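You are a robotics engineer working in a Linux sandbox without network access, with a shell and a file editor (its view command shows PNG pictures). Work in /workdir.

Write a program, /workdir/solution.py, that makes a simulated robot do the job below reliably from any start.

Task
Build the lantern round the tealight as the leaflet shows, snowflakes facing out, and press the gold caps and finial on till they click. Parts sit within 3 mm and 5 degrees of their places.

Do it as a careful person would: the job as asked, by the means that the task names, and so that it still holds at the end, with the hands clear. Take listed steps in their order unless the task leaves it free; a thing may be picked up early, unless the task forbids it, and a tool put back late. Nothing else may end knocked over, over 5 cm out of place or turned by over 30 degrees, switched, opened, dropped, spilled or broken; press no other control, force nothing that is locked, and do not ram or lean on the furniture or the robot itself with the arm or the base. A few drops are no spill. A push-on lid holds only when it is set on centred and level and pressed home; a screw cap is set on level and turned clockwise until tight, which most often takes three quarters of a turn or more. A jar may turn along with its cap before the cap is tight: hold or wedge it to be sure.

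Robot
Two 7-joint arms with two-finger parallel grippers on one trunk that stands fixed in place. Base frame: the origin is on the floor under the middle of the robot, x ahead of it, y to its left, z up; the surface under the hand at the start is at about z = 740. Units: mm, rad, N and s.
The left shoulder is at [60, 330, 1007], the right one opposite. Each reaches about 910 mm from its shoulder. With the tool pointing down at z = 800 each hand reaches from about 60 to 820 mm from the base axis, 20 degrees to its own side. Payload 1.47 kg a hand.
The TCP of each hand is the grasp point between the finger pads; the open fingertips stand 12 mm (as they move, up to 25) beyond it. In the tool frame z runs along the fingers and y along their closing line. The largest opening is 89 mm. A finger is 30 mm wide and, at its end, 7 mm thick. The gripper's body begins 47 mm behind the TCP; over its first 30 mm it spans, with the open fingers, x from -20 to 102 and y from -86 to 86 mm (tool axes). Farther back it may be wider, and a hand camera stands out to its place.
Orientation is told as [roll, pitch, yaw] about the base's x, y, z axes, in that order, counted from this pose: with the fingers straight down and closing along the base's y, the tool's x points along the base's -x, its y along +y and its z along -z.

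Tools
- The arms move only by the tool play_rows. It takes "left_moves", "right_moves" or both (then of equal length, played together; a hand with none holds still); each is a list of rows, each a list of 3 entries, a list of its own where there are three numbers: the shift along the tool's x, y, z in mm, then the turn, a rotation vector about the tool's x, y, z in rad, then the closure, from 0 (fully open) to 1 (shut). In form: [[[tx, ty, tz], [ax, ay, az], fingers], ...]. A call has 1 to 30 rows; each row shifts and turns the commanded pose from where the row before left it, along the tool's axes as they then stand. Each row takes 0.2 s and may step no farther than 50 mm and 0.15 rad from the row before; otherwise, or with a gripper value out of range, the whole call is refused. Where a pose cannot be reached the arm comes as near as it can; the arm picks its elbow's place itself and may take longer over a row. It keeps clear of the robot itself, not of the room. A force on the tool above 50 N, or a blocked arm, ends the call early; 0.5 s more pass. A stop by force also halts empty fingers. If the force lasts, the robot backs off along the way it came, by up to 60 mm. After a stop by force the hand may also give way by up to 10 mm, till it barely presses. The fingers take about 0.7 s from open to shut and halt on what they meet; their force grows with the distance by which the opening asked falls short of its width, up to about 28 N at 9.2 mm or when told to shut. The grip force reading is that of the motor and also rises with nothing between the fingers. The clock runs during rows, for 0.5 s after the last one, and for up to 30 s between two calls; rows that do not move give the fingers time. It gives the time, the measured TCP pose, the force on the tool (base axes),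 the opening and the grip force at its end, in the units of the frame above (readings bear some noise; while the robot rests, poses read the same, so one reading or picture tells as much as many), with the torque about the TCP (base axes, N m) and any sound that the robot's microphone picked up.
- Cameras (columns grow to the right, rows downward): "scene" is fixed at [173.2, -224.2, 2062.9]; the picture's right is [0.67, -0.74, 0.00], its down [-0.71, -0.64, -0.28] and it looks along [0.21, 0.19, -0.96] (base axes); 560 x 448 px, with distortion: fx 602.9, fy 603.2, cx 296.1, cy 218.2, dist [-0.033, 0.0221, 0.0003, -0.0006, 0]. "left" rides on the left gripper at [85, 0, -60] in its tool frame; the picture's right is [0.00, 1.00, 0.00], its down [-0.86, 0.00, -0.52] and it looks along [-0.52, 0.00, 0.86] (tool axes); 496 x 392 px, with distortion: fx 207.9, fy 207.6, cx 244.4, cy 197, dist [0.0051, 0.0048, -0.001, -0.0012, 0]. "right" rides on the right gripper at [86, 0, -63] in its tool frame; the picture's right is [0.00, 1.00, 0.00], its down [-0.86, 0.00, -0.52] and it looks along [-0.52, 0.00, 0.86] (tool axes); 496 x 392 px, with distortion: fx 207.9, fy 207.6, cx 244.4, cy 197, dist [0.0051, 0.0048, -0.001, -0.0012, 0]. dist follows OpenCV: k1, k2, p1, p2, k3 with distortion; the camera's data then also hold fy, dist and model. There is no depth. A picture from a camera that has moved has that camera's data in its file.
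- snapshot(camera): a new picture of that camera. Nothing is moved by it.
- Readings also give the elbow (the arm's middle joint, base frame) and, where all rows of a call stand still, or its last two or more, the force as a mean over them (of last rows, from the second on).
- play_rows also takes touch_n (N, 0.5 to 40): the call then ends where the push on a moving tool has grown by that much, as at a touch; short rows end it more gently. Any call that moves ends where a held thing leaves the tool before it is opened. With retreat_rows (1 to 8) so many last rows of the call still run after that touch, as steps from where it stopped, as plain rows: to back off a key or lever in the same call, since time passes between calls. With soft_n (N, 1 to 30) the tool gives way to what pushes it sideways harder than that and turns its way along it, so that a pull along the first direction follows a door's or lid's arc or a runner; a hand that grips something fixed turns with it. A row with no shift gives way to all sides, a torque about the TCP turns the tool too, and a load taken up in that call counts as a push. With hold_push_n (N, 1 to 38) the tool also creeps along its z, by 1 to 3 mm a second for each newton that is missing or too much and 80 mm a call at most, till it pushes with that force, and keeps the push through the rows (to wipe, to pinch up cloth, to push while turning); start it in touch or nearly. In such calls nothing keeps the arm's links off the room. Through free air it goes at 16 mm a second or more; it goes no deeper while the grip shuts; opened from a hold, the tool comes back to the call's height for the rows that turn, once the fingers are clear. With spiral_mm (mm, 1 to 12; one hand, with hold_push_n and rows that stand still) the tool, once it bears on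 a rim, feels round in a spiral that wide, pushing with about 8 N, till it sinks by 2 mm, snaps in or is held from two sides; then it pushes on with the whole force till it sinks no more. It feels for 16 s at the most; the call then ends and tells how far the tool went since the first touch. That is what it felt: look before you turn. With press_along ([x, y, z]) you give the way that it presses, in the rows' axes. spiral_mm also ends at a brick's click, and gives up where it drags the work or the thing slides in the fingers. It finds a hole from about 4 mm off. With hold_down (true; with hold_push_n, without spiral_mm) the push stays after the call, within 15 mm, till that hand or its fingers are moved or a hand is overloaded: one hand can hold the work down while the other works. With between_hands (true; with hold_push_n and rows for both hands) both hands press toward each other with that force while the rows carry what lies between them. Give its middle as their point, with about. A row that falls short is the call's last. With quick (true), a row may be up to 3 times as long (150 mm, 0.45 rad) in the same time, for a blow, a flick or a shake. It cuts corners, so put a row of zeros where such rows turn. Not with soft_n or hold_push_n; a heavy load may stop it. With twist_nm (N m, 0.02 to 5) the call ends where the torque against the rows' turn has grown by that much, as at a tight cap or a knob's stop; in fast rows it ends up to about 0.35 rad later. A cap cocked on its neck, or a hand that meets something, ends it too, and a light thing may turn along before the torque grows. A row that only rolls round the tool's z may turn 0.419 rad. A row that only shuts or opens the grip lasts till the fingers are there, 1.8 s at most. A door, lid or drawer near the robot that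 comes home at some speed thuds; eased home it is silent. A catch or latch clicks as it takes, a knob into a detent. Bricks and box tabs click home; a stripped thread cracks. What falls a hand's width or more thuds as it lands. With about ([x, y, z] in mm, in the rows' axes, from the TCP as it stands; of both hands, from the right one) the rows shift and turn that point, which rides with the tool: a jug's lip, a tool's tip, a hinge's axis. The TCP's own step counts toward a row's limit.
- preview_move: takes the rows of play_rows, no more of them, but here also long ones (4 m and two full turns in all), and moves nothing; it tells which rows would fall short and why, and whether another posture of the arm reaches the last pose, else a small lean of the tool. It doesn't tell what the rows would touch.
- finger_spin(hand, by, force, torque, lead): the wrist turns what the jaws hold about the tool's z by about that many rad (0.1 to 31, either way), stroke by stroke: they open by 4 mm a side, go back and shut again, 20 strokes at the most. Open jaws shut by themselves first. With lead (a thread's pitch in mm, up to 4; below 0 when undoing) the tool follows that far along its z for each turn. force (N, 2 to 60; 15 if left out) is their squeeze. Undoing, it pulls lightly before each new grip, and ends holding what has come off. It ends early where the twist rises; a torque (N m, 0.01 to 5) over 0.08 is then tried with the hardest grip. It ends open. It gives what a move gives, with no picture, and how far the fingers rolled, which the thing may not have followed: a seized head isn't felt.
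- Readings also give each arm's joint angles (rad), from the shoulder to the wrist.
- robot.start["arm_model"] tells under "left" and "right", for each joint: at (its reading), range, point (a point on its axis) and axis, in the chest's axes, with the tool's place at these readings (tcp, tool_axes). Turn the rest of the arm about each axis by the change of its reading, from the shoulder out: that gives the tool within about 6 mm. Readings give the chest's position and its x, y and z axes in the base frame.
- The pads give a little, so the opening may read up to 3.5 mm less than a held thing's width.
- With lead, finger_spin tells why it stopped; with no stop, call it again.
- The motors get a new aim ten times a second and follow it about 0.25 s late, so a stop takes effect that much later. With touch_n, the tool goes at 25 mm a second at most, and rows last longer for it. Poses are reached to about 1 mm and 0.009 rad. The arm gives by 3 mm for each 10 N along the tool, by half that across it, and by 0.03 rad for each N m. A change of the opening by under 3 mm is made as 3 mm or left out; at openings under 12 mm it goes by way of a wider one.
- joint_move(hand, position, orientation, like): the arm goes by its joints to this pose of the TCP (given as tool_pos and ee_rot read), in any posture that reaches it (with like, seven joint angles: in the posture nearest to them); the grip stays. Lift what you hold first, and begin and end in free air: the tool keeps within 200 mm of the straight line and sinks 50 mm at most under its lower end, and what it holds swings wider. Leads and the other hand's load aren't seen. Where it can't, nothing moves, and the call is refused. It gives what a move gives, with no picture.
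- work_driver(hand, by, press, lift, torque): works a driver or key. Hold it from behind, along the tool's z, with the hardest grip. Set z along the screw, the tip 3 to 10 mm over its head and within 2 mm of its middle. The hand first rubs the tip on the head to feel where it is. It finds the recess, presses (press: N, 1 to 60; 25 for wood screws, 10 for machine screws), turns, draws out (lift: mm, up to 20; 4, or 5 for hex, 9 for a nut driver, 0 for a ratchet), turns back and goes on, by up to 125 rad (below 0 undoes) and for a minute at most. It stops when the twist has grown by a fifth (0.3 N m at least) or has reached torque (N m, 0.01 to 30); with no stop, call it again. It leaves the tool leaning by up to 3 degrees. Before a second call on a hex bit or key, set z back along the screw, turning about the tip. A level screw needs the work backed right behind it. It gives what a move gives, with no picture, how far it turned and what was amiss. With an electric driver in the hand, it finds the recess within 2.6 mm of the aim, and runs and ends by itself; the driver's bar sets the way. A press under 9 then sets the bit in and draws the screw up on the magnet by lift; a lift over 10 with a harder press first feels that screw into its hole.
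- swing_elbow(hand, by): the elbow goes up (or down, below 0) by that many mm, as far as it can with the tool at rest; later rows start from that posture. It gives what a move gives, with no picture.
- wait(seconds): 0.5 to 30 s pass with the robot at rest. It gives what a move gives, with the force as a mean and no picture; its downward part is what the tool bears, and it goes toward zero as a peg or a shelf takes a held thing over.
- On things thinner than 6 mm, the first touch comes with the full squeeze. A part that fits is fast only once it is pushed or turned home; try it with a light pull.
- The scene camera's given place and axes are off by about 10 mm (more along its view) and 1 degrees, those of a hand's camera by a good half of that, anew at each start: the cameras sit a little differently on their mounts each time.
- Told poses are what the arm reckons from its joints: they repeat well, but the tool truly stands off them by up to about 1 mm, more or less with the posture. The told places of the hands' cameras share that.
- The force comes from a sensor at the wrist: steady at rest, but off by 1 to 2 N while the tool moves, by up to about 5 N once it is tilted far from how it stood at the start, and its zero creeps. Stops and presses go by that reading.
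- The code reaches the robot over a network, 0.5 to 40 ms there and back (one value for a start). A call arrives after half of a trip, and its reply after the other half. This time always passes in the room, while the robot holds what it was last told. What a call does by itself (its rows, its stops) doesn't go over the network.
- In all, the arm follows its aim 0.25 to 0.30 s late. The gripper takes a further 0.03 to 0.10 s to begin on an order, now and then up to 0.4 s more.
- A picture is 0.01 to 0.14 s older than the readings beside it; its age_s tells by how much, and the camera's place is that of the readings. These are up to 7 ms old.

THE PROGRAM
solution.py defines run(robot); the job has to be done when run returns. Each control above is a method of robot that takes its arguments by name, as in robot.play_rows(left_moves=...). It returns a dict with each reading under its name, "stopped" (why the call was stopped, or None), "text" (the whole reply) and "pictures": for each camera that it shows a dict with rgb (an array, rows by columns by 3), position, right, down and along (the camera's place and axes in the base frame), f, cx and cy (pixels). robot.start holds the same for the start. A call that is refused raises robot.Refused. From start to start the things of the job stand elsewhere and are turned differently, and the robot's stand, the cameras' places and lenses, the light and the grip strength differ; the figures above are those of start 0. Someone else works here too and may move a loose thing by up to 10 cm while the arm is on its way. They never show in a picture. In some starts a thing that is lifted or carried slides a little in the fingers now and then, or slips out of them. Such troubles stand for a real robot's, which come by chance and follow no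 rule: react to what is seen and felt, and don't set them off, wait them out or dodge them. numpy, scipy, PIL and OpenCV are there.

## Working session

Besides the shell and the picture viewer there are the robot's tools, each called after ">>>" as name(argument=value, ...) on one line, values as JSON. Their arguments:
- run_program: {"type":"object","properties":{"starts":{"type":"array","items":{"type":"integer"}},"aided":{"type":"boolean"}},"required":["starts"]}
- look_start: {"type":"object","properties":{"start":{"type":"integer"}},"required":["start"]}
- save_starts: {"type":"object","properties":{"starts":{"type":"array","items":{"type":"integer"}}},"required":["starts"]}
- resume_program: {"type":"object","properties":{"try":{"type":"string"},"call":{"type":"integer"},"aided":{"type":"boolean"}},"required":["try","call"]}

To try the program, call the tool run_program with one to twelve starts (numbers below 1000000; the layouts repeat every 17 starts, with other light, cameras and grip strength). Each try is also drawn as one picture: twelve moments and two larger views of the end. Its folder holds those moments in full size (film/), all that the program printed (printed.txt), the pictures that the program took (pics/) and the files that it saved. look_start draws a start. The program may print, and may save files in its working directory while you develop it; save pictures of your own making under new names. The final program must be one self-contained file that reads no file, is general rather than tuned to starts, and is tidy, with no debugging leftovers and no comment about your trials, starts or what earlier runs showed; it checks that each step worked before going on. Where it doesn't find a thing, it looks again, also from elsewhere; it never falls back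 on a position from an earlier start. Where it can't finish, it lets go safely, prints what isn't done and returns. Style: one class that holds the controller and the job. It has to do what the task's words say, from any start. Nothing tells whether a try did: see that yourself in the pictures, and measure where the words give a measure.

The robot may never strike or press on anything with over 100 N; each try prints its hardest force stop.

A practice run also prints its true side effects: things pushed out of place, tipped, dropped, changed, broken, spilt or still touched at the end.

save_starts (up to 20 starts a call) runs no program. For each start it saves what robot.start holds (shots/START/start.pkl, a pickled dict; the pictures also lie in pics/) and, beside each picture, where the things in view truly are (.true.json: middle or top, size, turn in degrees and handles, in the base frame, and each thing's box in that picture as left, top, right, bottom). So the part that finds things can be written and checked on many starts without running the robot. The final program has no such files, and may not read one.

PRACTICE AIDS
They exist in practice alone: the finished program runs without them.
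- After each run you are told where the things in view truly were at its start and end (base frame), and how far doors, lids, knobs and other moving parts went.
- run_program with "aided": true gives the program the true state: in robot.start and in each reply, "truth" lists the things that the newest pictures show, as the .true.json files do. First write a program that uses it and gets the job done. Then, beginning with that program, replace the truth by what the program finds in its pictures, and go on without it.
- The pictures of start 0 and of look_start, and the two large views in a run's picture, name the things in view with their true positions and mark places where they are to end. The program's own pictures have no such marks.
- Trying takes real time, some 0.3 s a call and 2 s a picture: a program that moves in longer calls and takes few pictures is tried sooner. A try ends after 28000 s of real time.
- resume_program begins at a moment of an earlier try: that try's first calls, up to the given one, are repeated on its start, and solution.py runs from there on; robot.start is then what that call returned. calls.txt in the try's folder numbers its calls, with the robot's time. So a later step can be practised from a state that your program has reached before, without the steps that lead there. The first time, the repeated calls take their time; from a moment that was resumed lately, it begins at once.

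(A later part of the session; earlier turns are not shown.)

```bash
cd /workdir; cat src/40_shapes.py src/30_arm.py
```

```text
# ---------------------------------------------------------------- the parts

def lathe(profile, sides=24, at=(0, 0)):
    """Corners of a round solid, or with four sides a square one, from (half width, z) pairs."""
    angles = (np.arange(sides) + 0.5) * 2 * np.pi / sides
    ring = np.c_[np.cos(angles), np.sin(angles)] / np.cos(np.pi / sides) ** (1 if sides == 4 else 0.7)
    return np.array([(*(half * spoke + at), z) for half, z in profile for spoke in ring])


def corners(block):
    return apply(block, np.array(list(product((-1.0, 1.0), repeat=3))))


def make_shape(solids, marks=(), spacing=4.0):
    """Points along the edges of convex solids, and along loops drawn on faces that look up."""
    edges, planes = [], []
    for points in solids:
        hull = ConvexHull(points)
        planes.append(np.unique(hull.equations.round(5), axis=0))
        for face, (ends, neighbours) in enumerate(zip(hull.simplices, hull.neighbors)):
            for corner, other in enumerate(neighbours):
                normals = hull.equations[[face, other], :3]
                if face < other and normals[0] @ normals[1] < 0.9999:
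                    edges.append((*points[np.delete(ends, corner)], normals))
    for loop in marks:
        edges += [(a, b, np.array([(0, 0, 1.0), (0, 0, -1.0)]))
                  for a, b in zip(loop, np.roll(loop, 1, 0))]
    samples = []
    for a, b, normals in edges:
        count = max(1, round(norm(b - a) / spacing))
        samples += [(a + (b - a) * (i + 0.5) / count, unit(b - a), *normals) for i in range(count)]
    samples = np.array(samples)
    return Record(points=samples[:, 0], along=samples[:, 1], normals=samples[:, 2:], planes=planes,
                  crease=(samples[:, 2] * samples[:, 3]).sum(1) < 0.75)


def make_grasps(width, spots, tilts, depths, sideways=(0,), flips=(0,), extra=0.0, frame=EYE):
    """Tool poses in a part's frame that pinch a spot along y (the part's, or that of a frame in it).

    The tool leans by a tilt (degrees) from straight down; the spot lies a depth behind the
    fingertips and so far sideways on the pads.
    """
    grasps = []
    for spot, tilt, depth, side, flip in product(spots, tilts, depths, sideways, flips):
        tool = (frame @ pose(spot) @ pitched(np.radians(tilt)) @ DOWN
                @ yawed(flip * np.pi) @ pose((-side, 0, depth - fingertip(width))))
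        cost = extra + abs(tilt) / 30 + abs(side) / 8 + abs(spot[0]) / 30 + (max(depths) - depth) ** 1.5 / 5
        grasps.append(Record(tool=tool, width=width, cost=cost))
    return grasps


def endwise(length, depths):
    """Grasps of a round part by its two ends."""
    return make_grasps(length, [(0, 0, 0)], [0], depths, [0] + both(5, 10), (0, 1), 2,
                       up(length / 2) @ pose(turn=(np.pi / 2, 0, 0)))


def probes(colours, inside, outside=(), turns=1):
    """Points that show one of the colours if a part is there, and points that should not."""
    result = []
    for points, weight in ((inside, 1.0), (outside, -0.8)):
        points = [apply(turn, np.array(point, float)) for point in points for turn in round_about(turns)]
        result += [(colours, point, weight / len(points)) for point in points]
    return result


def lying(middle, height, tilt=90, headings=12):
    """Poses of a part on its side, with a point of its axis that high over the origin."""
    return up(height) @ round_about(headings) @ pitched(np.radians(tilt)) @ up(-middle)


def both(*sizes):
    return [sign * size for size in sizes for sign in (1, -1)]


def make_kinds():
    """The kit. A part's frame has its origin in the middle of its foot and z up.

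    entry: how far above its seat a part first meets what guides it; play: how far it may
    be off to the side there.
    """
    rods = list(product((46, -46), repeat=2))
    rib = np.vstack([lathe([(3.75, 0), (3.75, 92)], 4, (5.25, 5.25)), lathe([(3, 100)], 4, (6, 6))])
    face, beside = (list(product((-32, 0, 32), y, (24, 48, 80))) for y in ([0], [-14, 14]))
    mat = Record(name="mat", shape=make_shape([corners(box(*MAT_HALF, (0, MAT_THICKNESS)))], [], 15),
                 boxes=[box(*MAT_HALF, (0, MAT_THICKNESS))])
    base = Record(
        name="base", colours=[WOOD], symmetry=round_about(4), rests=round_about(36)[:9],
        probes=probes([WOOD], [(54, 54, 16), (54, 0, 16), (34, 0, 16), (8, 8, 16)],
                      [(72, y, 16) for y in (-45, 0, 45)], 4),
        shape=make_shape([lathe([(61.5, 0), (61.5, 16)], 4)],
                         [lathe([(20, 22)]), lathe([(24, 22)])], 6),
        rods=make_shape([lathe([(2.5, 16), (2.5, 128), (1.3, 132)], 4, at) for at in rods], [], 4),
        boxes=[box(62, 62, (0, 16)), box(24, 24, (16, 22))]
        + [pose((x, y, 0)) @ box(2.5, 2.5, (16, 132)) for x, y in rods],
        grasps=make_grasps(5, [(x, 46, 112) for x in both(46)], [0] + both(15), [14], flips=(0, 1)))
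    tealight = Record(
        name="tealight", colours=[LIGHT], symmetry=round_about(24), entry=6, play=0.9, seen=0.5, rests=EYE[None],
        probes=probes([LIGHT], [(13, 0, 16)], [(29, 0, 16)], 8) + probes([GOLD, WOOD], [(0, 0, 24)]),
        shape=make_shape([lathe([(18.75, 0), (18.75, 17.5)])]),
        boxes=[box(19, 19, (0, 17.5)), box(4, 4, (17.5, 34))],
        grasps=make_grasps(37.5, [(0, 0, 13)], [0] + both(8, 16), [4.5, 3], [0] + both(6)))
    post = Record(
        name="post", colours=[GREY, LIGHT], symmetry=round_about(4), entry=116, play=1.5, seen=0.65, rests=round_about(12)[:3],
        probes=probes([GREY], [(5, 5, z) for z in (16, 48, 80)], [(20, 0, z) for z in (16, 48, 80)], 4),
        shape=make_shape([apply(turn, rib) for turn in round_about(4)] + [corners(box(4.5, 4.5, (0, 100)))],
                         [lathe([(2.9, 100)], 4)], 4),
        boxes=[box(9, 9, (0, 100))], stand=box(2.5, 2.5, (0, 20)),
        grasps=make_grasps(18, [(0, 0, 86)], [0] + both(15, 30, 45), [14])
        + make_grasps(18, [(0, 0, 80)], both(60, 75, 90), [12, 6]))
    panel = Record(
        name="panel", colours=[GREEN, GREY, LIGHT], symmetry=EYE[None], entry=100, play=1.5, seen=0.6, rests=round_about(36)[:18],
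        probes=probes([GREEN, GREY], face, beside) + probes([GREEN], face, beside),
        shape=make_shape([corners(box(40, 1, (0, 100)))], [], 5),
        boxes=[box(40, 1, (0, 100))], stand=box(30, 9.5, (0, 15)), face=np.array(face, float),
        grasps=make_grasps(2, [(x, 0, 88) for x in [0] + both(14, 28)],
                           [0] + both(12, 24, 36, 48, 60, 75), [12], flips=(0, 1))
        + make_grasps(2, [(x, 0, 12) for x in both(25)], both(100, 135), [12], flips=(0, 1)))
    frame = Record(
        name="crown frame", colours=[WOOD], symmetry=round_about(4), entry=16, play=1.8, seen=0.65, rests=up(6) @ round_about(36)[:9],
        probes=probes([WOOD], [(52, y, 6) for y in (-30, 0, 30)] + [(54, 54, 6), (39, 0, 6)],
                      [(20, 20, 6), (20, 0, 6), (68, 40, 6), (68, -40, 6)], 4),
        shape=make_shape([lathe([(59, 0), (59, 6)], 4)],
                         [lathe([(33, 6)], 4)] + [lathe([(3.3, 6)], 4, at) for at in rods], 6),
        boxes=list(round_about(4) @ box(59, (33, 59), (0, 6))),
        grasps=make_grasps(26, [(0, 46, 3)], [0] + both(10), [2.2], flips=(0, 1)))
    cap = Record(
        name="cap", colours=[GOLD], symmetry=round_about(24), entry=10, play=2, seen=0.6,
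        rests=[EYE, up(16) @ pitched(np.pi), *lying(8, 8)],
        probes=probes([GOLD], [(3, 0, 4)], [(22, 0, 4)], 8),
        shape=make_shape([lathe([(8, 0), (8, 10), (5.4, 16)])], [lathe([(3.7, 0)], 12)], 2.5),
        boxes=[box(8, 8, (0, 16))],
        grasps=make_grasps(16, [(0, 0, 8)], [0] + both(7, 15, 30, 45, 60, 75, 90, 105, 120, 150) + [180],
                           [5.5, 4, 1.5], [0] + both(5, 10))
        + make_grasps(15, [(0, 0, 12)], [0] + both(7, 15), [2.5, 0.7], [0] + both(5, 10), extra=4) + endwise(16, [5.5, 3, 1.5]))
    roof = Record(
        name="roof", colours=[GREEN], symmetry=round_about(4), entry=6, play=2, seen=0.55, rests=round_about(24)[:6],
        probes=probes([GREEN], [(31, 31, 8), (25, 0, 16), (5, 0, 40)],
                      [(46, 20, 8), (46, -20, 8), (32, 0, 40)], 4),
        shape=make_shape([lathe([(37, 6), (37, 8.5), (12, 30)], 4), lathe([(11, 30), (11, 46)]),
                          lathe([(30.5, 0), (32.5, 6)], 4)]),
        boxes=[box(37, 37, (0, 12)), box(28, 28, (12, 20)), box(18, 18, (20, 28)),
               box(11, 11, (28, 46)), box(2.5, 2.5, (46, 53))],
        grasps=make_grasps(22, [(0, 0, 39)], [0] + both(10, 20), [7, 4.5], [0] + both(6)))
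    finial = Record(
        name="finial", colours=[GOLD], symmetry=round_about(24), entry=7, play=1.5, seen=0.5,
        rests=[EYE, *lying(11, 9.9), *lying(11, 9.5, 108)],
        shape=make_shape([lathe([(9.3, 0), (9.9, 7), (9, 15), (1.5, 28)])], [], 2.5),
        boxes=[box(10, 10, (0, 16)), box(6, 6, (16, 28))],
        grasps=make_grasps(20, [(0, 0, 9)], [0] + both(15, 30, 45, 60, 70, 80, 90, 100, 110, 125), [7, 5, 2.5],
                           [0] + both(5, 9)) + endwise(28, [5.5, 3.5]))
    kinds = mat, base, tealight, post, panel, frame, cap, roof, finial
    for kind in kinds:
        kind.boxes = np.array(kind.boxes)
        kind.middle = (kind.shape.points.min(0) + kind.shape.points.max(0)) / 2
    for kind in kinds[1:]:
        kind.tools = np.array([grasp.tool for grasp in kind.grasps])
        kind.costs = np.array([grasp.cost for grasp in kind.grasps])
        kind.widths = np.array([grasp.width for grasp in kind.grasps])
    return kinds


MAT, BASE, TEALIGHT, POST, PANEL, FRAME, CAP, ROOF, FINIAL = make_kinds()

# The leaflet's steps: a kind of part and its seats in the base's frame.
STEPS = [(TEALIGHT, [up(16)]),
         (POST, round_about(4) @ pose((46, 46, 16))),
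         (PANEL, round_about(4) @ pose((0, 46, 16))),
         (FRAME, [up(116)]),
         (CAP, round_about(4) @ pose((46, 46, 122))),
         (ROOF, [up(116)]),
         (FINIAL, [up(162)])]


# ---------------------------------------------------------------- arm and gripper

def fingertip(opening):
    """How far the fingertips stand beyond the TCP; they swing on links 55 mm long."""
    return np.sqrt(55.0 ** 2 - (opening / 2 - 8.9) ** 2) - 30.0


def finger_boxes(opening):
    tip, half = fingertip(opening), opening / 2
    knuckle_y = np.interp(opening, (0, 18, 38, WIDEST), (52, 60, 68, 86))
    knuckle_z = np.interp(opening, (0, 18, 38, WIDEST), (-40, -42, -48, -68))
    boxes = [box(8, knuckle_y, (-80, knuckle_z + 10), 2)]
    for side in (-1, 1):
        pad = side * half, side * (half + 7)
        boxes += [box(15, pad, (tip - 39, tip - 2)),
                  box(13, pad, (tip - 39, tip)),
                  box(11, (side * half, side * (half + 13)), (tip - 40, tip - 10)),
                  box(15, (side * half, side * (half + 19)), (-50, tip - 36)),
                  box(8, (side * half, side * (knuckle_y + half + 19) / 2),
                      (-60, (knuckle_z + tip - 20) / 2))]
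    return np.array(boxes)


def hand_boxes(opening):
    """Fingers, body, camera and wrist in the tool frame, the larger pieces with a margin."""
    body = [box((-27, 33), 55, (-80, -47), 3), box((-33, 35), 55, (-120, -80), 3),
            box((-39, 38), 55, (-165, -120), 5), box((-59, -30), 19, (-123, -79), 5),
            box((68, 113), 22, (-103, -55), 7), box((30, 105), 16, (-135, -85), 7),
            box(45, 45, (-295, -165), 8)]
    return np.concatenate([finger_boxes(opening), body])


def make_arm(model, start):
    """An arm's joints as twists in the base frame."""
    chest = pose(start["chest position"])
    chest[:3, :3] = np.transpose(start["chest axes"])
    points = apply(chest, np.array(model["point"], float))
    axes = unit(np.array(model["axis"], float) @ chest[:3, :3].T)
    twists = np.zeros((7, 4, 4))
    twists[:, :3, :3] = np.cross(axes[:, None], -np.eye(3))
    twists[:, :3, 3] = np.cross(points, axes)
    tool = pose(model["tcp"], Rotation.from_matrix(np.transpose(model["tool_axes"])).as_rotvec())
    low, high = np.transpose(model["range"])
    return Record(at=np.array(model["at"]), points=points, axes=axes, twists=twists,
                  tool=chest @ tool, low=low, high=high)


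def forward(arm, joints):
    """Tool poses, and the joints' points and axes, for rows of joint angles."""
    angle = (joints - arm.at)[..., None, None]
    frames = EYE + np.sin(angle) * arm.twists + (1 - np.cos(angle)) * (arm.twists @ arm.twists)
    for i in range(1, 7):
        frames[:, i] = frames[:, i - 1] @ frames[:, i]
    points = (frames[..., :3, :3] @ arm.points[..., None])[..., 0] + frames[..., :3, 3]
    axes = (frames[..., :3, :3] @ arm.axes[..., None])[..., 0]
    return frames[:, 6] @ arm.tool, points, axes


def postures(arm, tools):
    """Joint angles with the elbow on top for tool poses, and how awkward each posture is."""
    bent = np.array([[0.0, 0.1, 0.0, 1.5, 0.0, 1.3, 0.0]])
    joints = np.repeat(bent, len(tools), 0)
    wrist = tools[:, :3, 3] - 247 * tools[:, :3, 2] - arm.points[0]
    seed = forward(arm, bent)[0][0, :3, 3] - arm.points[0]
    bearing = np.arctan2(wrist[:, 1], wrist[:, 0]) - np.arctan2(seed[1], seed[0])
    joints[:, 0] = np.angle(np.exp(1j * bearing)) * arm.axes[0, 2]
    free, low = [0, 1, 3, 4, 5], np.maximum(arm.low + 0.1, (-9, -9, -9, 0.46, -9, -9, -9))
    missed = np.full(len(tools), np.inf)
    busy = np.flatnonzero(norm(wrist, axis=1) < 740)
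    for _ in range(30):
        now, points, axes = forward(arm, joints[busy])
        goal, along = tools[busy], now[:, None, :3, 2]
        error = np.c_[(goal - now)[:, :3, 3], 250 * (goal - now)[:, :3, 2]]
        slope = np.concatenate([np.cross(axes, now[:, None, :3, 3] - points),
                                250 * np.cross(axes, along)], 2)[:, free]
        missed[busy] = norm(error, axis=1)
        normal = slope @ slope.swapaxes(1, 2) + np.eye(5) * (4 + 20 * missed[busy, None, None])
        step = np.linalg.solve(normal, slope @ error[..., None])[..., 0]
        joints[busy[:, None], free] += np.clip(step, -0.5, 0.5)
        joints = np.clip(joints, low, arm.high - 0.1)
        busy = busy[missed[busy] > 0.02]
    rest = inv(forward(arm, joints)[0]) @ tools
    joints[:, 6] = np.arctan2(rest[:, 1, 0], rest[:, 0, 0]) * (arm.axes[6] @ arm.tool[:3, 2])
    strain = (np.maximum(0, 0.9 - joints[:, 3]) * 5 + np.maximum(0, 0.7 - joints[:, 5]) * 4
              + np.maximum(0, abs(joints[:, 6]) - 2.0) * 2
              + np.maximum(0, abs(joints[:, 4]) - 1.2) + np.maximum(0, joints[:, 3] - 2.6) * 4)
    fine = (missed < 0.3) & (joints[:, 5] > 0.25) & (abs(joints[:, 6]) < arm.high[6] - 0.35)
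    return joints, np.where(fine, strain, np.inf)


def arm_boxes(arm, joints, carried):
    """Boxes of the links and of what the wrist carries, for rows of joint angles."""
    tools, points, _ = forward(arm, joints)
    elbow, wrist = points[:, 3], points[:, 5]
    links = [beam(points[:, 1], elbow, 65), beam(elbow, wrist + 45 * unit(wrist - elbow), 58)]
    return np.concatenate([tools[:, None] @ carried, np.stack(links, 1)], 1)
```

```bash
cd /workdir; cat src/50_vision.py src/60_control.py
```

```text
# ---------------------------------------------------------------- fitting shapes to pictures

def link(value, shift=0.0, turn=0.0):
    """A pose in a chain, which a fit may change by about that much along and about its axes."""
    sigma = np.r_[np.ones(3) * shift, np.ones(3) * turn]
    return Record(pose=value, prior=value, sigma=sigma, spread=sigma)


def chained(chain):
    result = EYE
    for part in chain:
        result = result @ part.pose
    return result


def project(view, points):
    """Pixels of points given in the camera's frame."""
    x, y = (points[..., i] / np.maximum(points[..., 2], 1.0) for i in (0, 1))
    k1, k2, p1, p2, k3 = view.distortion
    r2 = np.minimum(x * x + y * y, 4.0)
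    gain = 1 + r2 * (k1 + r2 * (k2 + r2 * k3))
    bent = (x * gain + 2 * p1 * x * y + p2 * (r2 + 2 * x * x),
            y * gain + 2 * p2 * x * y + p1 * (r2 + 2 * y * y))
    return np.stack(bent, -1) * view.focal + view.centre


def in_picture(view, pixels, rim=4):
    return ((pixels > rim) & (pixels < np.array(view.image.shape[1::-1]) - 1 - rim)).all(-1)


def sample(image, pixels):
    """An image's values at pixels, which come as rows by columns by two."""
    return cv2.remap(image, pixels.astype(np.float32), None, cv2.INTER_CUBIC,
                     borderMode=cv2.BORDER_REPLICATE)


def outline(view, shape, placed, covers):
    """The edge points of a shape that the view shows; covers are boxes in the camera's frame."""
    eye = inv(placed)[:3, 3]
    facing = (shape.normals * (eye - shape.points)[:, None]).sum(-1) > 0
    shown = np.flatnonzero((facing[:, 0] != facing[:, 1]) | (facing.all(1) & shape.crease))
    for planes in shape.planes:
        shown = shown[~blocked(shape.points[shown], eye, planes[None])]
    points = apply(placed, shape.points[shown])
    keep = (points[:, 2] > 20) & in_picture(view, project(view, points))
    return shown[keep & ~blocked(points, np.zeros(3), box_planes(covers))]


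def nearest_edges(view, pixels, normals, reach):
    """For each pixel, the offset along its normal to a clear edge, and that edge's contrast."""
    steps = np.arange(-reach - 2, reach + 2.01, 0.5)
    line = pixels[:, None] + steps[:, None] * normals[:, None]
    tangent = (normals[:, ::-1] * (1, -1))[:, None]
    profile = sum(sample(view.image, line + k * tangent) for k in (-1, 0, 1)).clip(0) / 3
    slopes = gaussian_filter1d(profile, 1.2, axis=1, order=1, mode="nearest")
    level = gaussian_filter1d(profile, 2.5, axis=1, mode="nearest")
    slope = norm(slopes, axis=2)
    contrast = norm(slopes / (level + 0.004) ** 0.55, axis=2)[:, 1:-1]
    peak = ((slope[:, 1:-1] >= slope[:, :-2]) & (slope[:, 1:-1] > slope[:, 2:])
            & (abs(steps[1:-1]) <= reach))
    score = peak * contrast * np.exp(-0.5 * (steps[1:-1] / (0.8 * reach)) ** 2)
    rows, best = np.arange(len(pixels)), score.argmax(1)
    a, b, c = (slope[rows, best + k] for k in (0, 1, 2))
    offset = steps[best + 1] + 0.25 * (a - c) / np.minimum(a - 2 * b + c, -1e-9)
    return offset, (peak * contrast)[rows, best]


def edge_equations(sight, free, reach):
    """Edge offsets of one sight, their weights, and their slopes against the free links."""
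    view, shape, placed = sight.view, sight.shape, chained(sight.chain)
    shown = outline(view, shape, placed, sight.covers)
    slopes = np.zeros((len(shown), len(free), 6))
    if not len(shown):
        return np.zeros(0), np.zeros(0), slopes
    points = apply(placed, shape.points[shown])
    pixels = project(view, points)
    ahead = project(view, points + 0.1 * shape.along[shown] @ placed[:3, :3].T)
    normals = unit(ahead - pixels)[:, ::-1] * (1, -1)
    offset, contrast = nearest_edges(view, pixels, normals, reach)
    pull = np.stack([((project(view, points + 0.01 * axis) - pixels) * normals).sum(1) / 0.01
                     for axis in np.eye(3)], 1)
    frame = EYE
    for part in sight.chain:
        frame = frame @ part.pose
        if id(part) in free:
            local = pull @ frame[:3, :3]
            slopes[:, list(free).index(id(part))] = (
                np.c_[local, np.cross(apply(inv(frame), points), local)] * part.sigma)
    return offset, np.clip((contrast - 0.015) / 0.04, 0, 1), slopes


def fit(sights, reaches=(6, 4, 3, 2, 2)):
    """Moves the links of the sights' chains till the shapes' edges lie on the pictures' edges.

    Each sight is told its support: for each shown edge point, whether an edge is there.
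    """
    free = {id(part): part for sight in sights for part in sight.chain if part.sigma.any()}
    for reach in reaches:
        equations = [edge_equations(sight, free, reach) for sight in sights]
        offset, weight, slopes = (np.concatenate(column) for column in zip(*equations))
        slopes = slopes.reshape(len(offset), 6 * len(free))
        moved = np.array([inv(part.prior) @ part.pose for part in free.values()])
        sigma = np.array([part.sigma for part in free.values()])
        moved = (np.c_[moved[:, :3, 3], turn_of(moved)] / np.maximum(sigma, 1e-9)) * (sigma > 0)
        step = np.zeros(slopes.shape[1])
        for scale in reach / np.array([1.5, 2.5, 4, 5, 5]):
            robust = weight / (1 + ((offset - slopes @ step) / scale) ** 2) ** 2 / 0.6 ** 2
            normal = slopes.T @ (slopes * robust[:, None]) + np.eye(len(step))
            step = np.linalg.solve(normal, slopes.T @ (robust * offset) - moved.ravel())
        for part, change in zip(free.values(), step.reshape(-1, 6) * sigma):
            part.pose = part.pose @ pose(change[:3], change[3:])
    for part, spread in zip(free.values(), np.sqrt(np.diag(inv(normal))).reshape(-1, 6) * sigma):
        part.spread = spread
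    for sight, (offset, weight, slopes) in zip(sights, equations):
        miss = offset - slopes.reshape(len(offset), len(step)) @ step
        sight.support = (weight > 0) & (abs(miss) < 0.8)


def world_chain(view, play=0.5):
    """The links from a view's camera to the base frame; the told pose may be a little off."""
    return [view.hand.camera, link(EYE, play, play / 250), link(inv(view.tool))]


def support(sights):
    """The share of the shown edge points at which the pictures have an edge."""
    found = np.concatenate([sight.support for sight in sights])
    return found.sum() / (len(found) + 4)


# ---------------------------------------------------------------- colours

def table_colour(views):
    """The colour of the bright, plain table top in these views."""
    pixels = np.concatenate([view.image[:230:3, ::3].reshape(-1, 3) for view in views])
    logs = np.log(pixels + 1e-3)
    level = logs.mean(1)
    plain = abs(logs - level[:, None]).max(1) < 0.3
    return np.median(pixels[plain & (level > np.percentile(level, 60))], 0)


def colours_of(view):
    """A colour class for each pixel; those behind the robot are hidden."""
    if view.colours is None:
        red, green, blue = cv2.split(cv2.GaussianBlur(view.image, (0, 0), 0.7) / view.hand.white + 0.004)
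        warm, cold = np.log(red / green), np.log(blue / green)
        plain = (abs(warm) < 0.2) & (abs(cold) < 0.2)
        classes = np.select(
            [plain & (green > 0.58), plain, (warm < -0.25) & (cold > 0.28), warm < -0.35,
             (warm > 0.05) & (cold < -0.85), (warm > 0.12) & (cold < -0.25)],
            [LIGHT, GREY, BLUE, GREEN, GOLD, WOOD], OTHER).astype(np.uint8)
        rows, columns = np.mgrid[2:classes.shape[0]:4, 2:classes.shape[1]:4]
        rays = np.c_[(np.c_[columns.ravel(), rows.ravel()] - view.centre) / view.focal, np.ones(rows.size)]
        bodies = box_planes(chained(world_chain(view)) @ view.bodies)
        hidden = blocked(400 * rays, np.zeros(3), bodies).reshape(rows.shape).astype(np.uint8)
        hidden = cv2.resize(cv2.dilate(hidden, None), classes.shape[::-1], interpolation=cv2.INTER_NEAREST)
        view.colours = np.where(hidden, HIDDEN, classes).astype(np.uint8)
    return view.colours


def silhouette(view, boxes):
    """Which pixels of a view these boxes cover."""
    mask = np.zeros(view.image.shape[:2], np.uint8)
    steps = np.array(list(product(np.linspace(-1, 1, 9), repeat=3)))
    for block in chained(world_chain(view)) @ boxes:
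        points = apply(block, steps)
        points = points[points[:, 2] > 10]
        if len(points):
            pixels = (points[:, :2] / points[:, 2:] * view.focal + view.centre).round()
            cv2.fillConvexPoly(mask, cv2.convexHull(np.int32(pixels)), 1)
    return mask > 0


def votes(views, points):
    """For each colour class and each of a grid of points, the share of the views that see it there."""
    counts = np.zeros((8,) + points.shape[:2], np.float32)
    for view in views:
        seen = apply(chained(world_chain(view)), points)
        pixels = np.where(seen[..., 2:] > 20, project(view, seen), -9).astype(np.float32)
        classes = cv2.remap(colours_of(view), pixels, None, cv2.INTER_NEAREST, borderValue=HIDDEN)
        counts += classes == np.arange(8)[:, None, None]
    return counts / (counts[1:].sum(0) + 0.5)


def gold_overlap(sights):
    """How well a round part's silhouettes and the gold around them cover each other."""
    common = either = 0
    for sight in sights:
        pixels = project(sight.view, apply(chained(sight.chain), sight.shape.points))
        colours = colours_of(sight.view)
        inside = np.zeros(colours.shape, np.uint8)
        cv2.fillConvexPoly(inside, cv2.convexHull(np.int32(pixels * 16)), 1, shift=4)
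        around = cv2.dilate(inside, None, iterations=6) > 0
        common += (inside & (colours == GOLD)).sum()
        either += (around & (colours != HIDDEN) & ((inside > 0) | (colours == GOLD))).sum()
    return common / (either + 1)


class ColourMaps(dict):
    """Colour votes over a level rectangle, worked out for each height that is asked for."""

    def __init__(self, views, middle, half):
        self.views = views
        axes = [np.arange(m - h, m + h, CELL) for m, h in zip(middle, half)]
        self.grid = np.stack(np.meshgrid(*axes, [0.0], indexing="ij"), -1)[:, :, 0]

    def __missing__(self, height):
        self[height] = votes(self.views, self.grid + (0, 0, height))
        return self[height]

    def patches(self, mask):
        """Area, pose and half sizes of the rectangle round each patch of a mask."""
        found = []
        for contour in cv2.findContours(mask.astype(np.uint8), cv2.RETR_EXTERNAL, cv2.CHAIN_APPROX_NONE)[0]:
            middle, sizes, angle = cv2.minAreaRect(np.float32(self.grid[contour[:, 0, 1], contour[:, 0, 0], :2]))
            quarters = round(angle / 90)
            found.append((cv2.contourArea(contour) * CELL ** 2,
                          pose((*middle, 0)) @ yawed(np.radians(angle - 90 * quarters)),
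                          np.roll(sizes, quarters) / 2))
        return sorted(found, key=lambda patch: -patch[0])

    def strays(self, kind, table, solid, count):
        """Poses, turned anyhow, in which a part agrees best with the colours outside the solid boxes."""
        chance = np.random.default_rng(0)
        volume = np.dstack([self[table + height][kind.colours].sum(0) for height in range(0, 200, 4)])
        corner, cell = self.grid[0, 0] + (0, 0, table), np.array([CELL, CELL, 4])
        places = corner + np.argwhere(volume > 0.5) * cell
        free = ~within(places, solid)
        volume[tuple(np.argwhere(volume > 0.5)[~free].T)] = 0.3
        inside, around = (np.concatenate([apply(block, chance.uniform(-share, share, (400, 3))) for block in boxes])
                          for boxes, share in ((kind.boxes, 0.75), (grown(kind.boxes, 11), 1)))
        around = around[~within(around, grown(kind.boxes, 4))]
        points = np.concatenate([chance.choice(inside, 60), chance.choice(around, 60)]) - kind.middle

        def scores(poses):
            at = ((poses[:, :3, :3] @ points.T + poses[:, :3, 3:]).transpose(1, 0, 2) - corner[:, None, None])
            values = map_coordinates(volume, at / cell[:, None, None], order=1)
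            sunk = np.maximum(0, -at[2, :, :60]).mean(1)
            return values[:, :60].mean(1) - 0.8 * values[:, 60:].mean(1) - sunk / 10

        if not free.any():
            return []
        poses = pose(chance.choice(places[free], 30000), Rotation.random(30000, random_state=0).as_rotvec())
        poses = poses[scores(poses).argsort()[-150:]]
        for spread in np.geomspace(8, 1, 14):
            steps = chance.normal(size=(2, len(poses), 20, 3)) * spread * (np.arange(20) > 0)[:, None]
            tried = poses[:, None] @ pose(steps[0], steps[1] / 40)
            best = scores(tried.reshape(-1, 4, 4)).reshape(-1, 20)
            poses, best = tried[np.arange(len(poses)), best.argmax(1)], best.max(1)
        found = []
        while len(found) < count and best.max() > 0.15:
            near = np.flatnonzero(norm(poses[:, :3, 3] - poses[best.argmax(), :3, 3], axis=1) < 25)
            found.append((poses[near[best[near].argsort()[:-7:-1]]] @ pose(-kind.middle), best.max()))
            best[near] = 0
        return found

    def peaks(self, kind, rests, ground, count, spacing, allowed=True):
        """Where a part's probes agree best with the colours: the three best poses there, and a score."""
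        scores = np.zeros((len(rests),) + self.grid.shape[:2], np.float32)
        for (score, rest), (colours, point, weight) in product(zip(scores, rests), kind.probes):
            x, y, z = apply(rest, point)
            layer = self[4 * round((ground + z) / 4)][colours].sum(0)
            score += weight * cv2.warpAffine(
                layer, np.float32([[1, 0, -y / CELL], [0, 1, -x / CELL]]), layer.shape[::-1])
        scores = gaussian_filter(scores, (0, 1, 1))
        best, found = scores.max(0) * allowed, []
        while len(found) < count and best.max() > 0.1:
            at = np.unravel_index(best.argmax(), best.shape)
            likely = rests[scores[:, at[0], at[1]].argsort()[:-4:-1]]
            found.append((pose(self.grid[at] + (0, 0, ground)) @ likely, best[at]))
            best[norm(self.grid - self.grid[at], axis=2) < spacing] = 0
        return found


class LanternBuilder:
    """The controller and the job."""

    def __init__(self, robot):
        self.robot = robot
        self.state = robot.start
        self.hands = [self.make_hand(name) for name in ("left", "right")]
        self.parts = []
        self.base = None
        self.mat = None
        self.last_seen = None
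        self.clicks = 0
        self.holders = np.zeros((0, 4, 4))
        self.furnish([box((250, 1000), 700, (TABLE_HEIGHT, TABLE_HEIGHT + 160))])

    def furnish(self, boxes, height=TABLE_HEIGHT):
        """Sets what the arms keep clear of: the table, the robot's stand and these boxes."""
        stand = [pose(hand.arm.points[0]) @ box(90, 90, (-400, -100)) for hand in self.hands]
        self.furniture = np.array([box((150, 1300), 900, (height - 60, height))] + stand + boxes)

    def make_hand(self, name):
        hand = Record(name=name, arm=make_arm(self.state["arm_model"][name], self.state),
                      part=None, hold=None, width=None)
        hand.rest = pose((290, 440 * np.sign(hand.arm.points[0, 1]), 1090)) @ yawed(np.pi) @ DOWN
        hand.parked = arm_boxes(hand.arm, postures(hand.arm, hand.rest[None])[0], hand_boxes(WIDEST))[0]
        hand.aim = self.tool(hand)
        hand.closure = max(0.0, 1 - self.reading(hand, "grip_width") / WIDEST)
        picture = self.state["pictures"][name]
        camera = pose(picture["position"])
        camera[:3, :3] = Rotation.from_matrix(
            np.transpose([picture[axis] for axis in ("right", "down", "along")])).as_matrix()
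        hand.camera = link(inv(camera) @ hand.aim, 8.0, 0.015)
        return hand

    # ------------------------------------------------------------ readings and surroundings

    def reading(self, hand, name):
        return np.array(self.state[f"{hand.name}_{name}"], float)

    def tool(self, hand):
        turn = Rotation.from_euler("xyz", self.reading(hand, "ee_rot")).as_rotvec()
        return pose(self.reading(hand, "tool_pos"), turn) @ DOWN

    def other(self, hand):
        return self.hands[hand is self.hands[0]]

    def carried(self, hand, load=True):
        """Boxes of a hand and of what it holds, in its tool frame."""
        boxes = hand_boxes(float(self.reading(hand, "grip_width")))
        if hand.part and load:
            boxes = np.concatenate([boxes, hand.hold @ hand.part.kind.boxes])
        return boxes

    def body(self, hand, load=True):
        """Boxes of an arm as it stands."""
        joints = self.reading(hand, "joint angles")[None]
        return arm_boxes(hand.arm, joints, self.carried(hand, load))[0]

    def things(self, without=(), furniture=True):
        """Boxes of the furniture and of the parts that no hand holds."""
        left_out = [id(part) for part in (*without, *(hand.part for hand in self.hands))]
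        boxes = [part.pose @ part.kind.boxes for part in self.parts if id(part) not in left_out]
        return np.concatenate([self.furniture[:len(self.furniture) * furniture], self.holders] + boxes)

    # ------------------------------------------------------------ moving

    def move(self, hand, path, stride=45.0, **guard):
        """Goes through poses along straight lines; tells whether nothing stopped it.

        Rows are relative, so the hand's aim is kept in step with what the readings tell.
        """
        poses = [hand.aim]
        for goal in path:
            distance, angle = apart(poses[-1], goal)
            poses += list(between(poses[-1], goal, int(max(distance / stride, angle / 0.145)) + 1))
        steps = inv(poses[:-1]) @ poses[1:]
        rows = [[step[:3, 3].tolist(), turn_of(step).tolist(), hand.closure] for step in steps]
        for at in range(0, len(rows), 30):
            self.state = self.robot.play_rows(**{f"{hand.name}_moves": rows[at:at + 30]}, **guard)
            self.clicks += "snap" in str(self.state.get("heard"))
            if self.state["stopped"]:
                hand.aim = self.tool(hand)
                if "as was asked" in self.state["stopped"]:
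                    line = np.concatenate([between(a, b, 12) for a, b in zip(poses, poses[1:])])
                    hand.aim = line[apart(hand.aim, line)[0].argmin()]
                self.check_grip(hand)
                return False
        hand.aim, miss = path[-1], inv(path[-1]) @ self.tool(hand)
        if norm(miss[:3, 3]) < 6 and norm(self.reading(hand, "wrist_force")) < 6:
            trust = min(0.9, 0.45 + norm(steps[:, :3, 3], axis=1).sum() / 200)
            hand.aim = hand.aim @ pose(trust * miss[:3, 3], trust * turn_of(miss))
        self.check_grip(hand)
        return True

    def check_grip(self, hand):
        """Raises Trouble if a part has left the fingers."""
        part = hand.part
        if part and self.reading(hand, "grip_width") < max(0.5 * hand.width, 0.7):
            self.lose(part)
            raise Trouble(f"the {part.kind.name} slipped out of the fingers")

    def set_fingers(self, hand, opening):
        hand.closure = float(np.clip(1 - opening / WIDEST, 0, 1))
        self.move(hand, [hand.aim] * 2)
        return float(self.reading(hand, "grip_width"))

    def settle(self, hand, goal, point=np.zeros(3), within=0.45):
        """Aims at a pose again till a point of the tool reads where that pose has it."""
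        for _ in range(4):
            error = apply(goal, point) - apply(self.tool(hand), point)
            if norm(error * (1, 1, 0.4)) < within:
                break
            self.move(hand, [goal])

    def leg(self, hand, first, second, fixed):
        """Tool poses along a straight line in joint space, if that keeps clear of things."""
        carried = self.carried(hand)
        count = int(abs(second - first) @ (700, 600, 500, 600, 300, 350, 130) / 14) + 2
        joints = np.linspace(first, second, count)
        boxes = arm_boxes(hand.arm, joints, carried)
        gaps = clearance(boxes, fixed)
        tools = forward(hand.arm, joints)[0]
        distance, angle = apart(tools[:-1], tools[1:])
        way = np.r_[0, np.cumsum(np.maximum(distance, angle * 300))]
        needed = np.minimum(gaps[0] + 0.1 * way, gaps[-1] + 0.1 * (way[-1] - way)) - 1.0
        if (gaps < np.minimum(needed, 12)).any():
            return None
        marks = np.linspace(0, way[-1], int(way[-1] / 41) + 2)[1:]
        shares = np.interp(marks, way, np.linspace(0, 1, count))[:, None]
        return list(forward(hand.arm, first + shares * (second - first))[0])

    def way_out(self, hand, tool, fixed):
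        """Tool poses along a straight line from a narrow place to free air."""
        steps, ways = np.arange(0, 150, 12), []
        for line in (up(steps) @ tool, tool @ up(-steps)):
            gaps = clearance(line[:, None] @ self.carried(hand), fixed)
            line = line[:(gaps > 13).argmax() + 1]
            if (gaps[len(line) - 1] > 13 and gaps[:len(line)].min() > min(gaps[0] - 1, 3)
                    and np.isfinite(postures(hand.arm, line[-1:])[1][0])):
                ways.append(list(line))
        return min(ways, key=len, default=[tool])

    def route(self, hand, goal):
        """Tool poses from here to the goal, by way of higher and nearer ones where needed."""
        fixed = np.concatenate([self.things(), grown(self.body(self.other(hand)), 10)])
        shoulder = hand.arm.points[0]
        leaving, arriving = self.way_out(hand, hand.aim, fixed), self.way_out(hand, goal, fixed)[::-1]
        stops = [leaving[-1], arriving[0]]
        for end in stops[:2]:
            inward = unit((shoulder - end[:3, 3]) * (1, 1, 0))
            stops += [pose(inward * nearer + (0, 0, higher)) @ end for higher, nearer in
                      ((35, 0), (70, 0), (130, 0), (40, 25), (90, 40), (170, 70), (230, 140))]
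            stops += [end @ up(-70), up(60) @ end @ up(-90)]
        stops += [pose((380, y * np.sign(shoulder[1]), 1100)) @ yawed(yaw) @ DOWN
                  for y in (100, 350) for yaw in (np.pi - 1.5, np.pi, np.pi + 1.5)]
        joints, strain = postures(hand.arm, np.array(stops))
        now = self.reading(hand, "joint angles")
        if not np.isfinite(strain[1]):
            raise Trouble(f"a pose is out of the {hand.name} arm's reach")
        if apart(forward(hand.arm, joints[:1])[0][0], stops[0])[0] > 1:
            joints[0] = now
        joints[0, 6] += 2 * np.pi * np.round((now[6] - joints[0, 6]) / (2 * np.pi))
        gaps = clearance(arm_boxes(hand.arm, joints, self.carried(hand)), fixed)
        joints = joints[(np.arange(len(stops)) < 2) | (np.isfinite(strain) & (gaps > 8))]
        lengths = norm((joints[:, None] - joints) * (6, 6, 4, 5, 3, 3, 2), axis=2) + 0.6
        legs = {}
        while True:
            before = dijkstra(lengths, indices=0, return_predecessors=True)[1]
            if before[1] < 0:
                raise Trouble(f"no clear way for the {hand.name} arm")
            path, at = [], 1
            while at:
                pair = before[at], at
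                if pair not in legs:
                    legs[pair] = self.leg(hand, joints[pair[0]], joints[at], fixed)
                if legs[pair] is None:
                    lengths[pair] = np.inf
                    break
                path, at = legs[pair] + legs[pair][-1:] + path, pair[0]
            else:
                return leaving[1:] + path[:-1] + arriving

    def travel(self, hand, goal):
        """Goes to a pose through free air."""
        for _ in range(3):
            self.raise_elbow(hand)
            try:
                path = self.route(hand, goal)
            except Trouble:
                if not self.park(self.other(hand)):
                    raise
                path = self.route(hand, goal)
            if not self.move(hand, path + [goal]):
                raise Trouble(f"the {hand.name} arm was stopped: {self.state['stopped']}")
            distance, angle = apart(self.tool(hand), goal)
            if distance < 6 and angle < 0.04:
                return
            hand.aim = self.tool(hand)
        raise Trouble(f"the {hand.name} arm does not get to its pose")

    def raise_elbow(self, hand):
        """Brings the elbow back on top, as the planned postures have it."""
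        joints = postures(hand.arm, hand.aim[None])[0]
        sunk = forward(hand.arm, joints)[1][0, 3, 2] - self.reading(hand, "elbow")[2]
        if sunk > 12 and clearance(self.body(hand)[None], self.things())[0] > 10:
            self.state = self.robot.swing_elbow(hand=hand.name, by=float(sunk) + 20)

    def park(self, hand):
        """Takes an empty hand out of the way; tells whether it had to move."""
        if hand.part or apart(hand.aim, hand.rest)[0] < 10:
            return False
        self.move(hand, self.route(hand, hand.rest))
        return True

    def make_room(self, hand, tools):
        """Parks the other hand if it is near where this one is going to work."""
        tools = np.concatenate([tools, tools @ up(-BACK)])
        boxes = arm_boxes(hand.arm, postures(hand.arm, tools)[0], self.carried(hand))
        if clearance(boxes, self.body(self.other(hand)), 40).min() < 35:
            self.park(self.other(hand))
```

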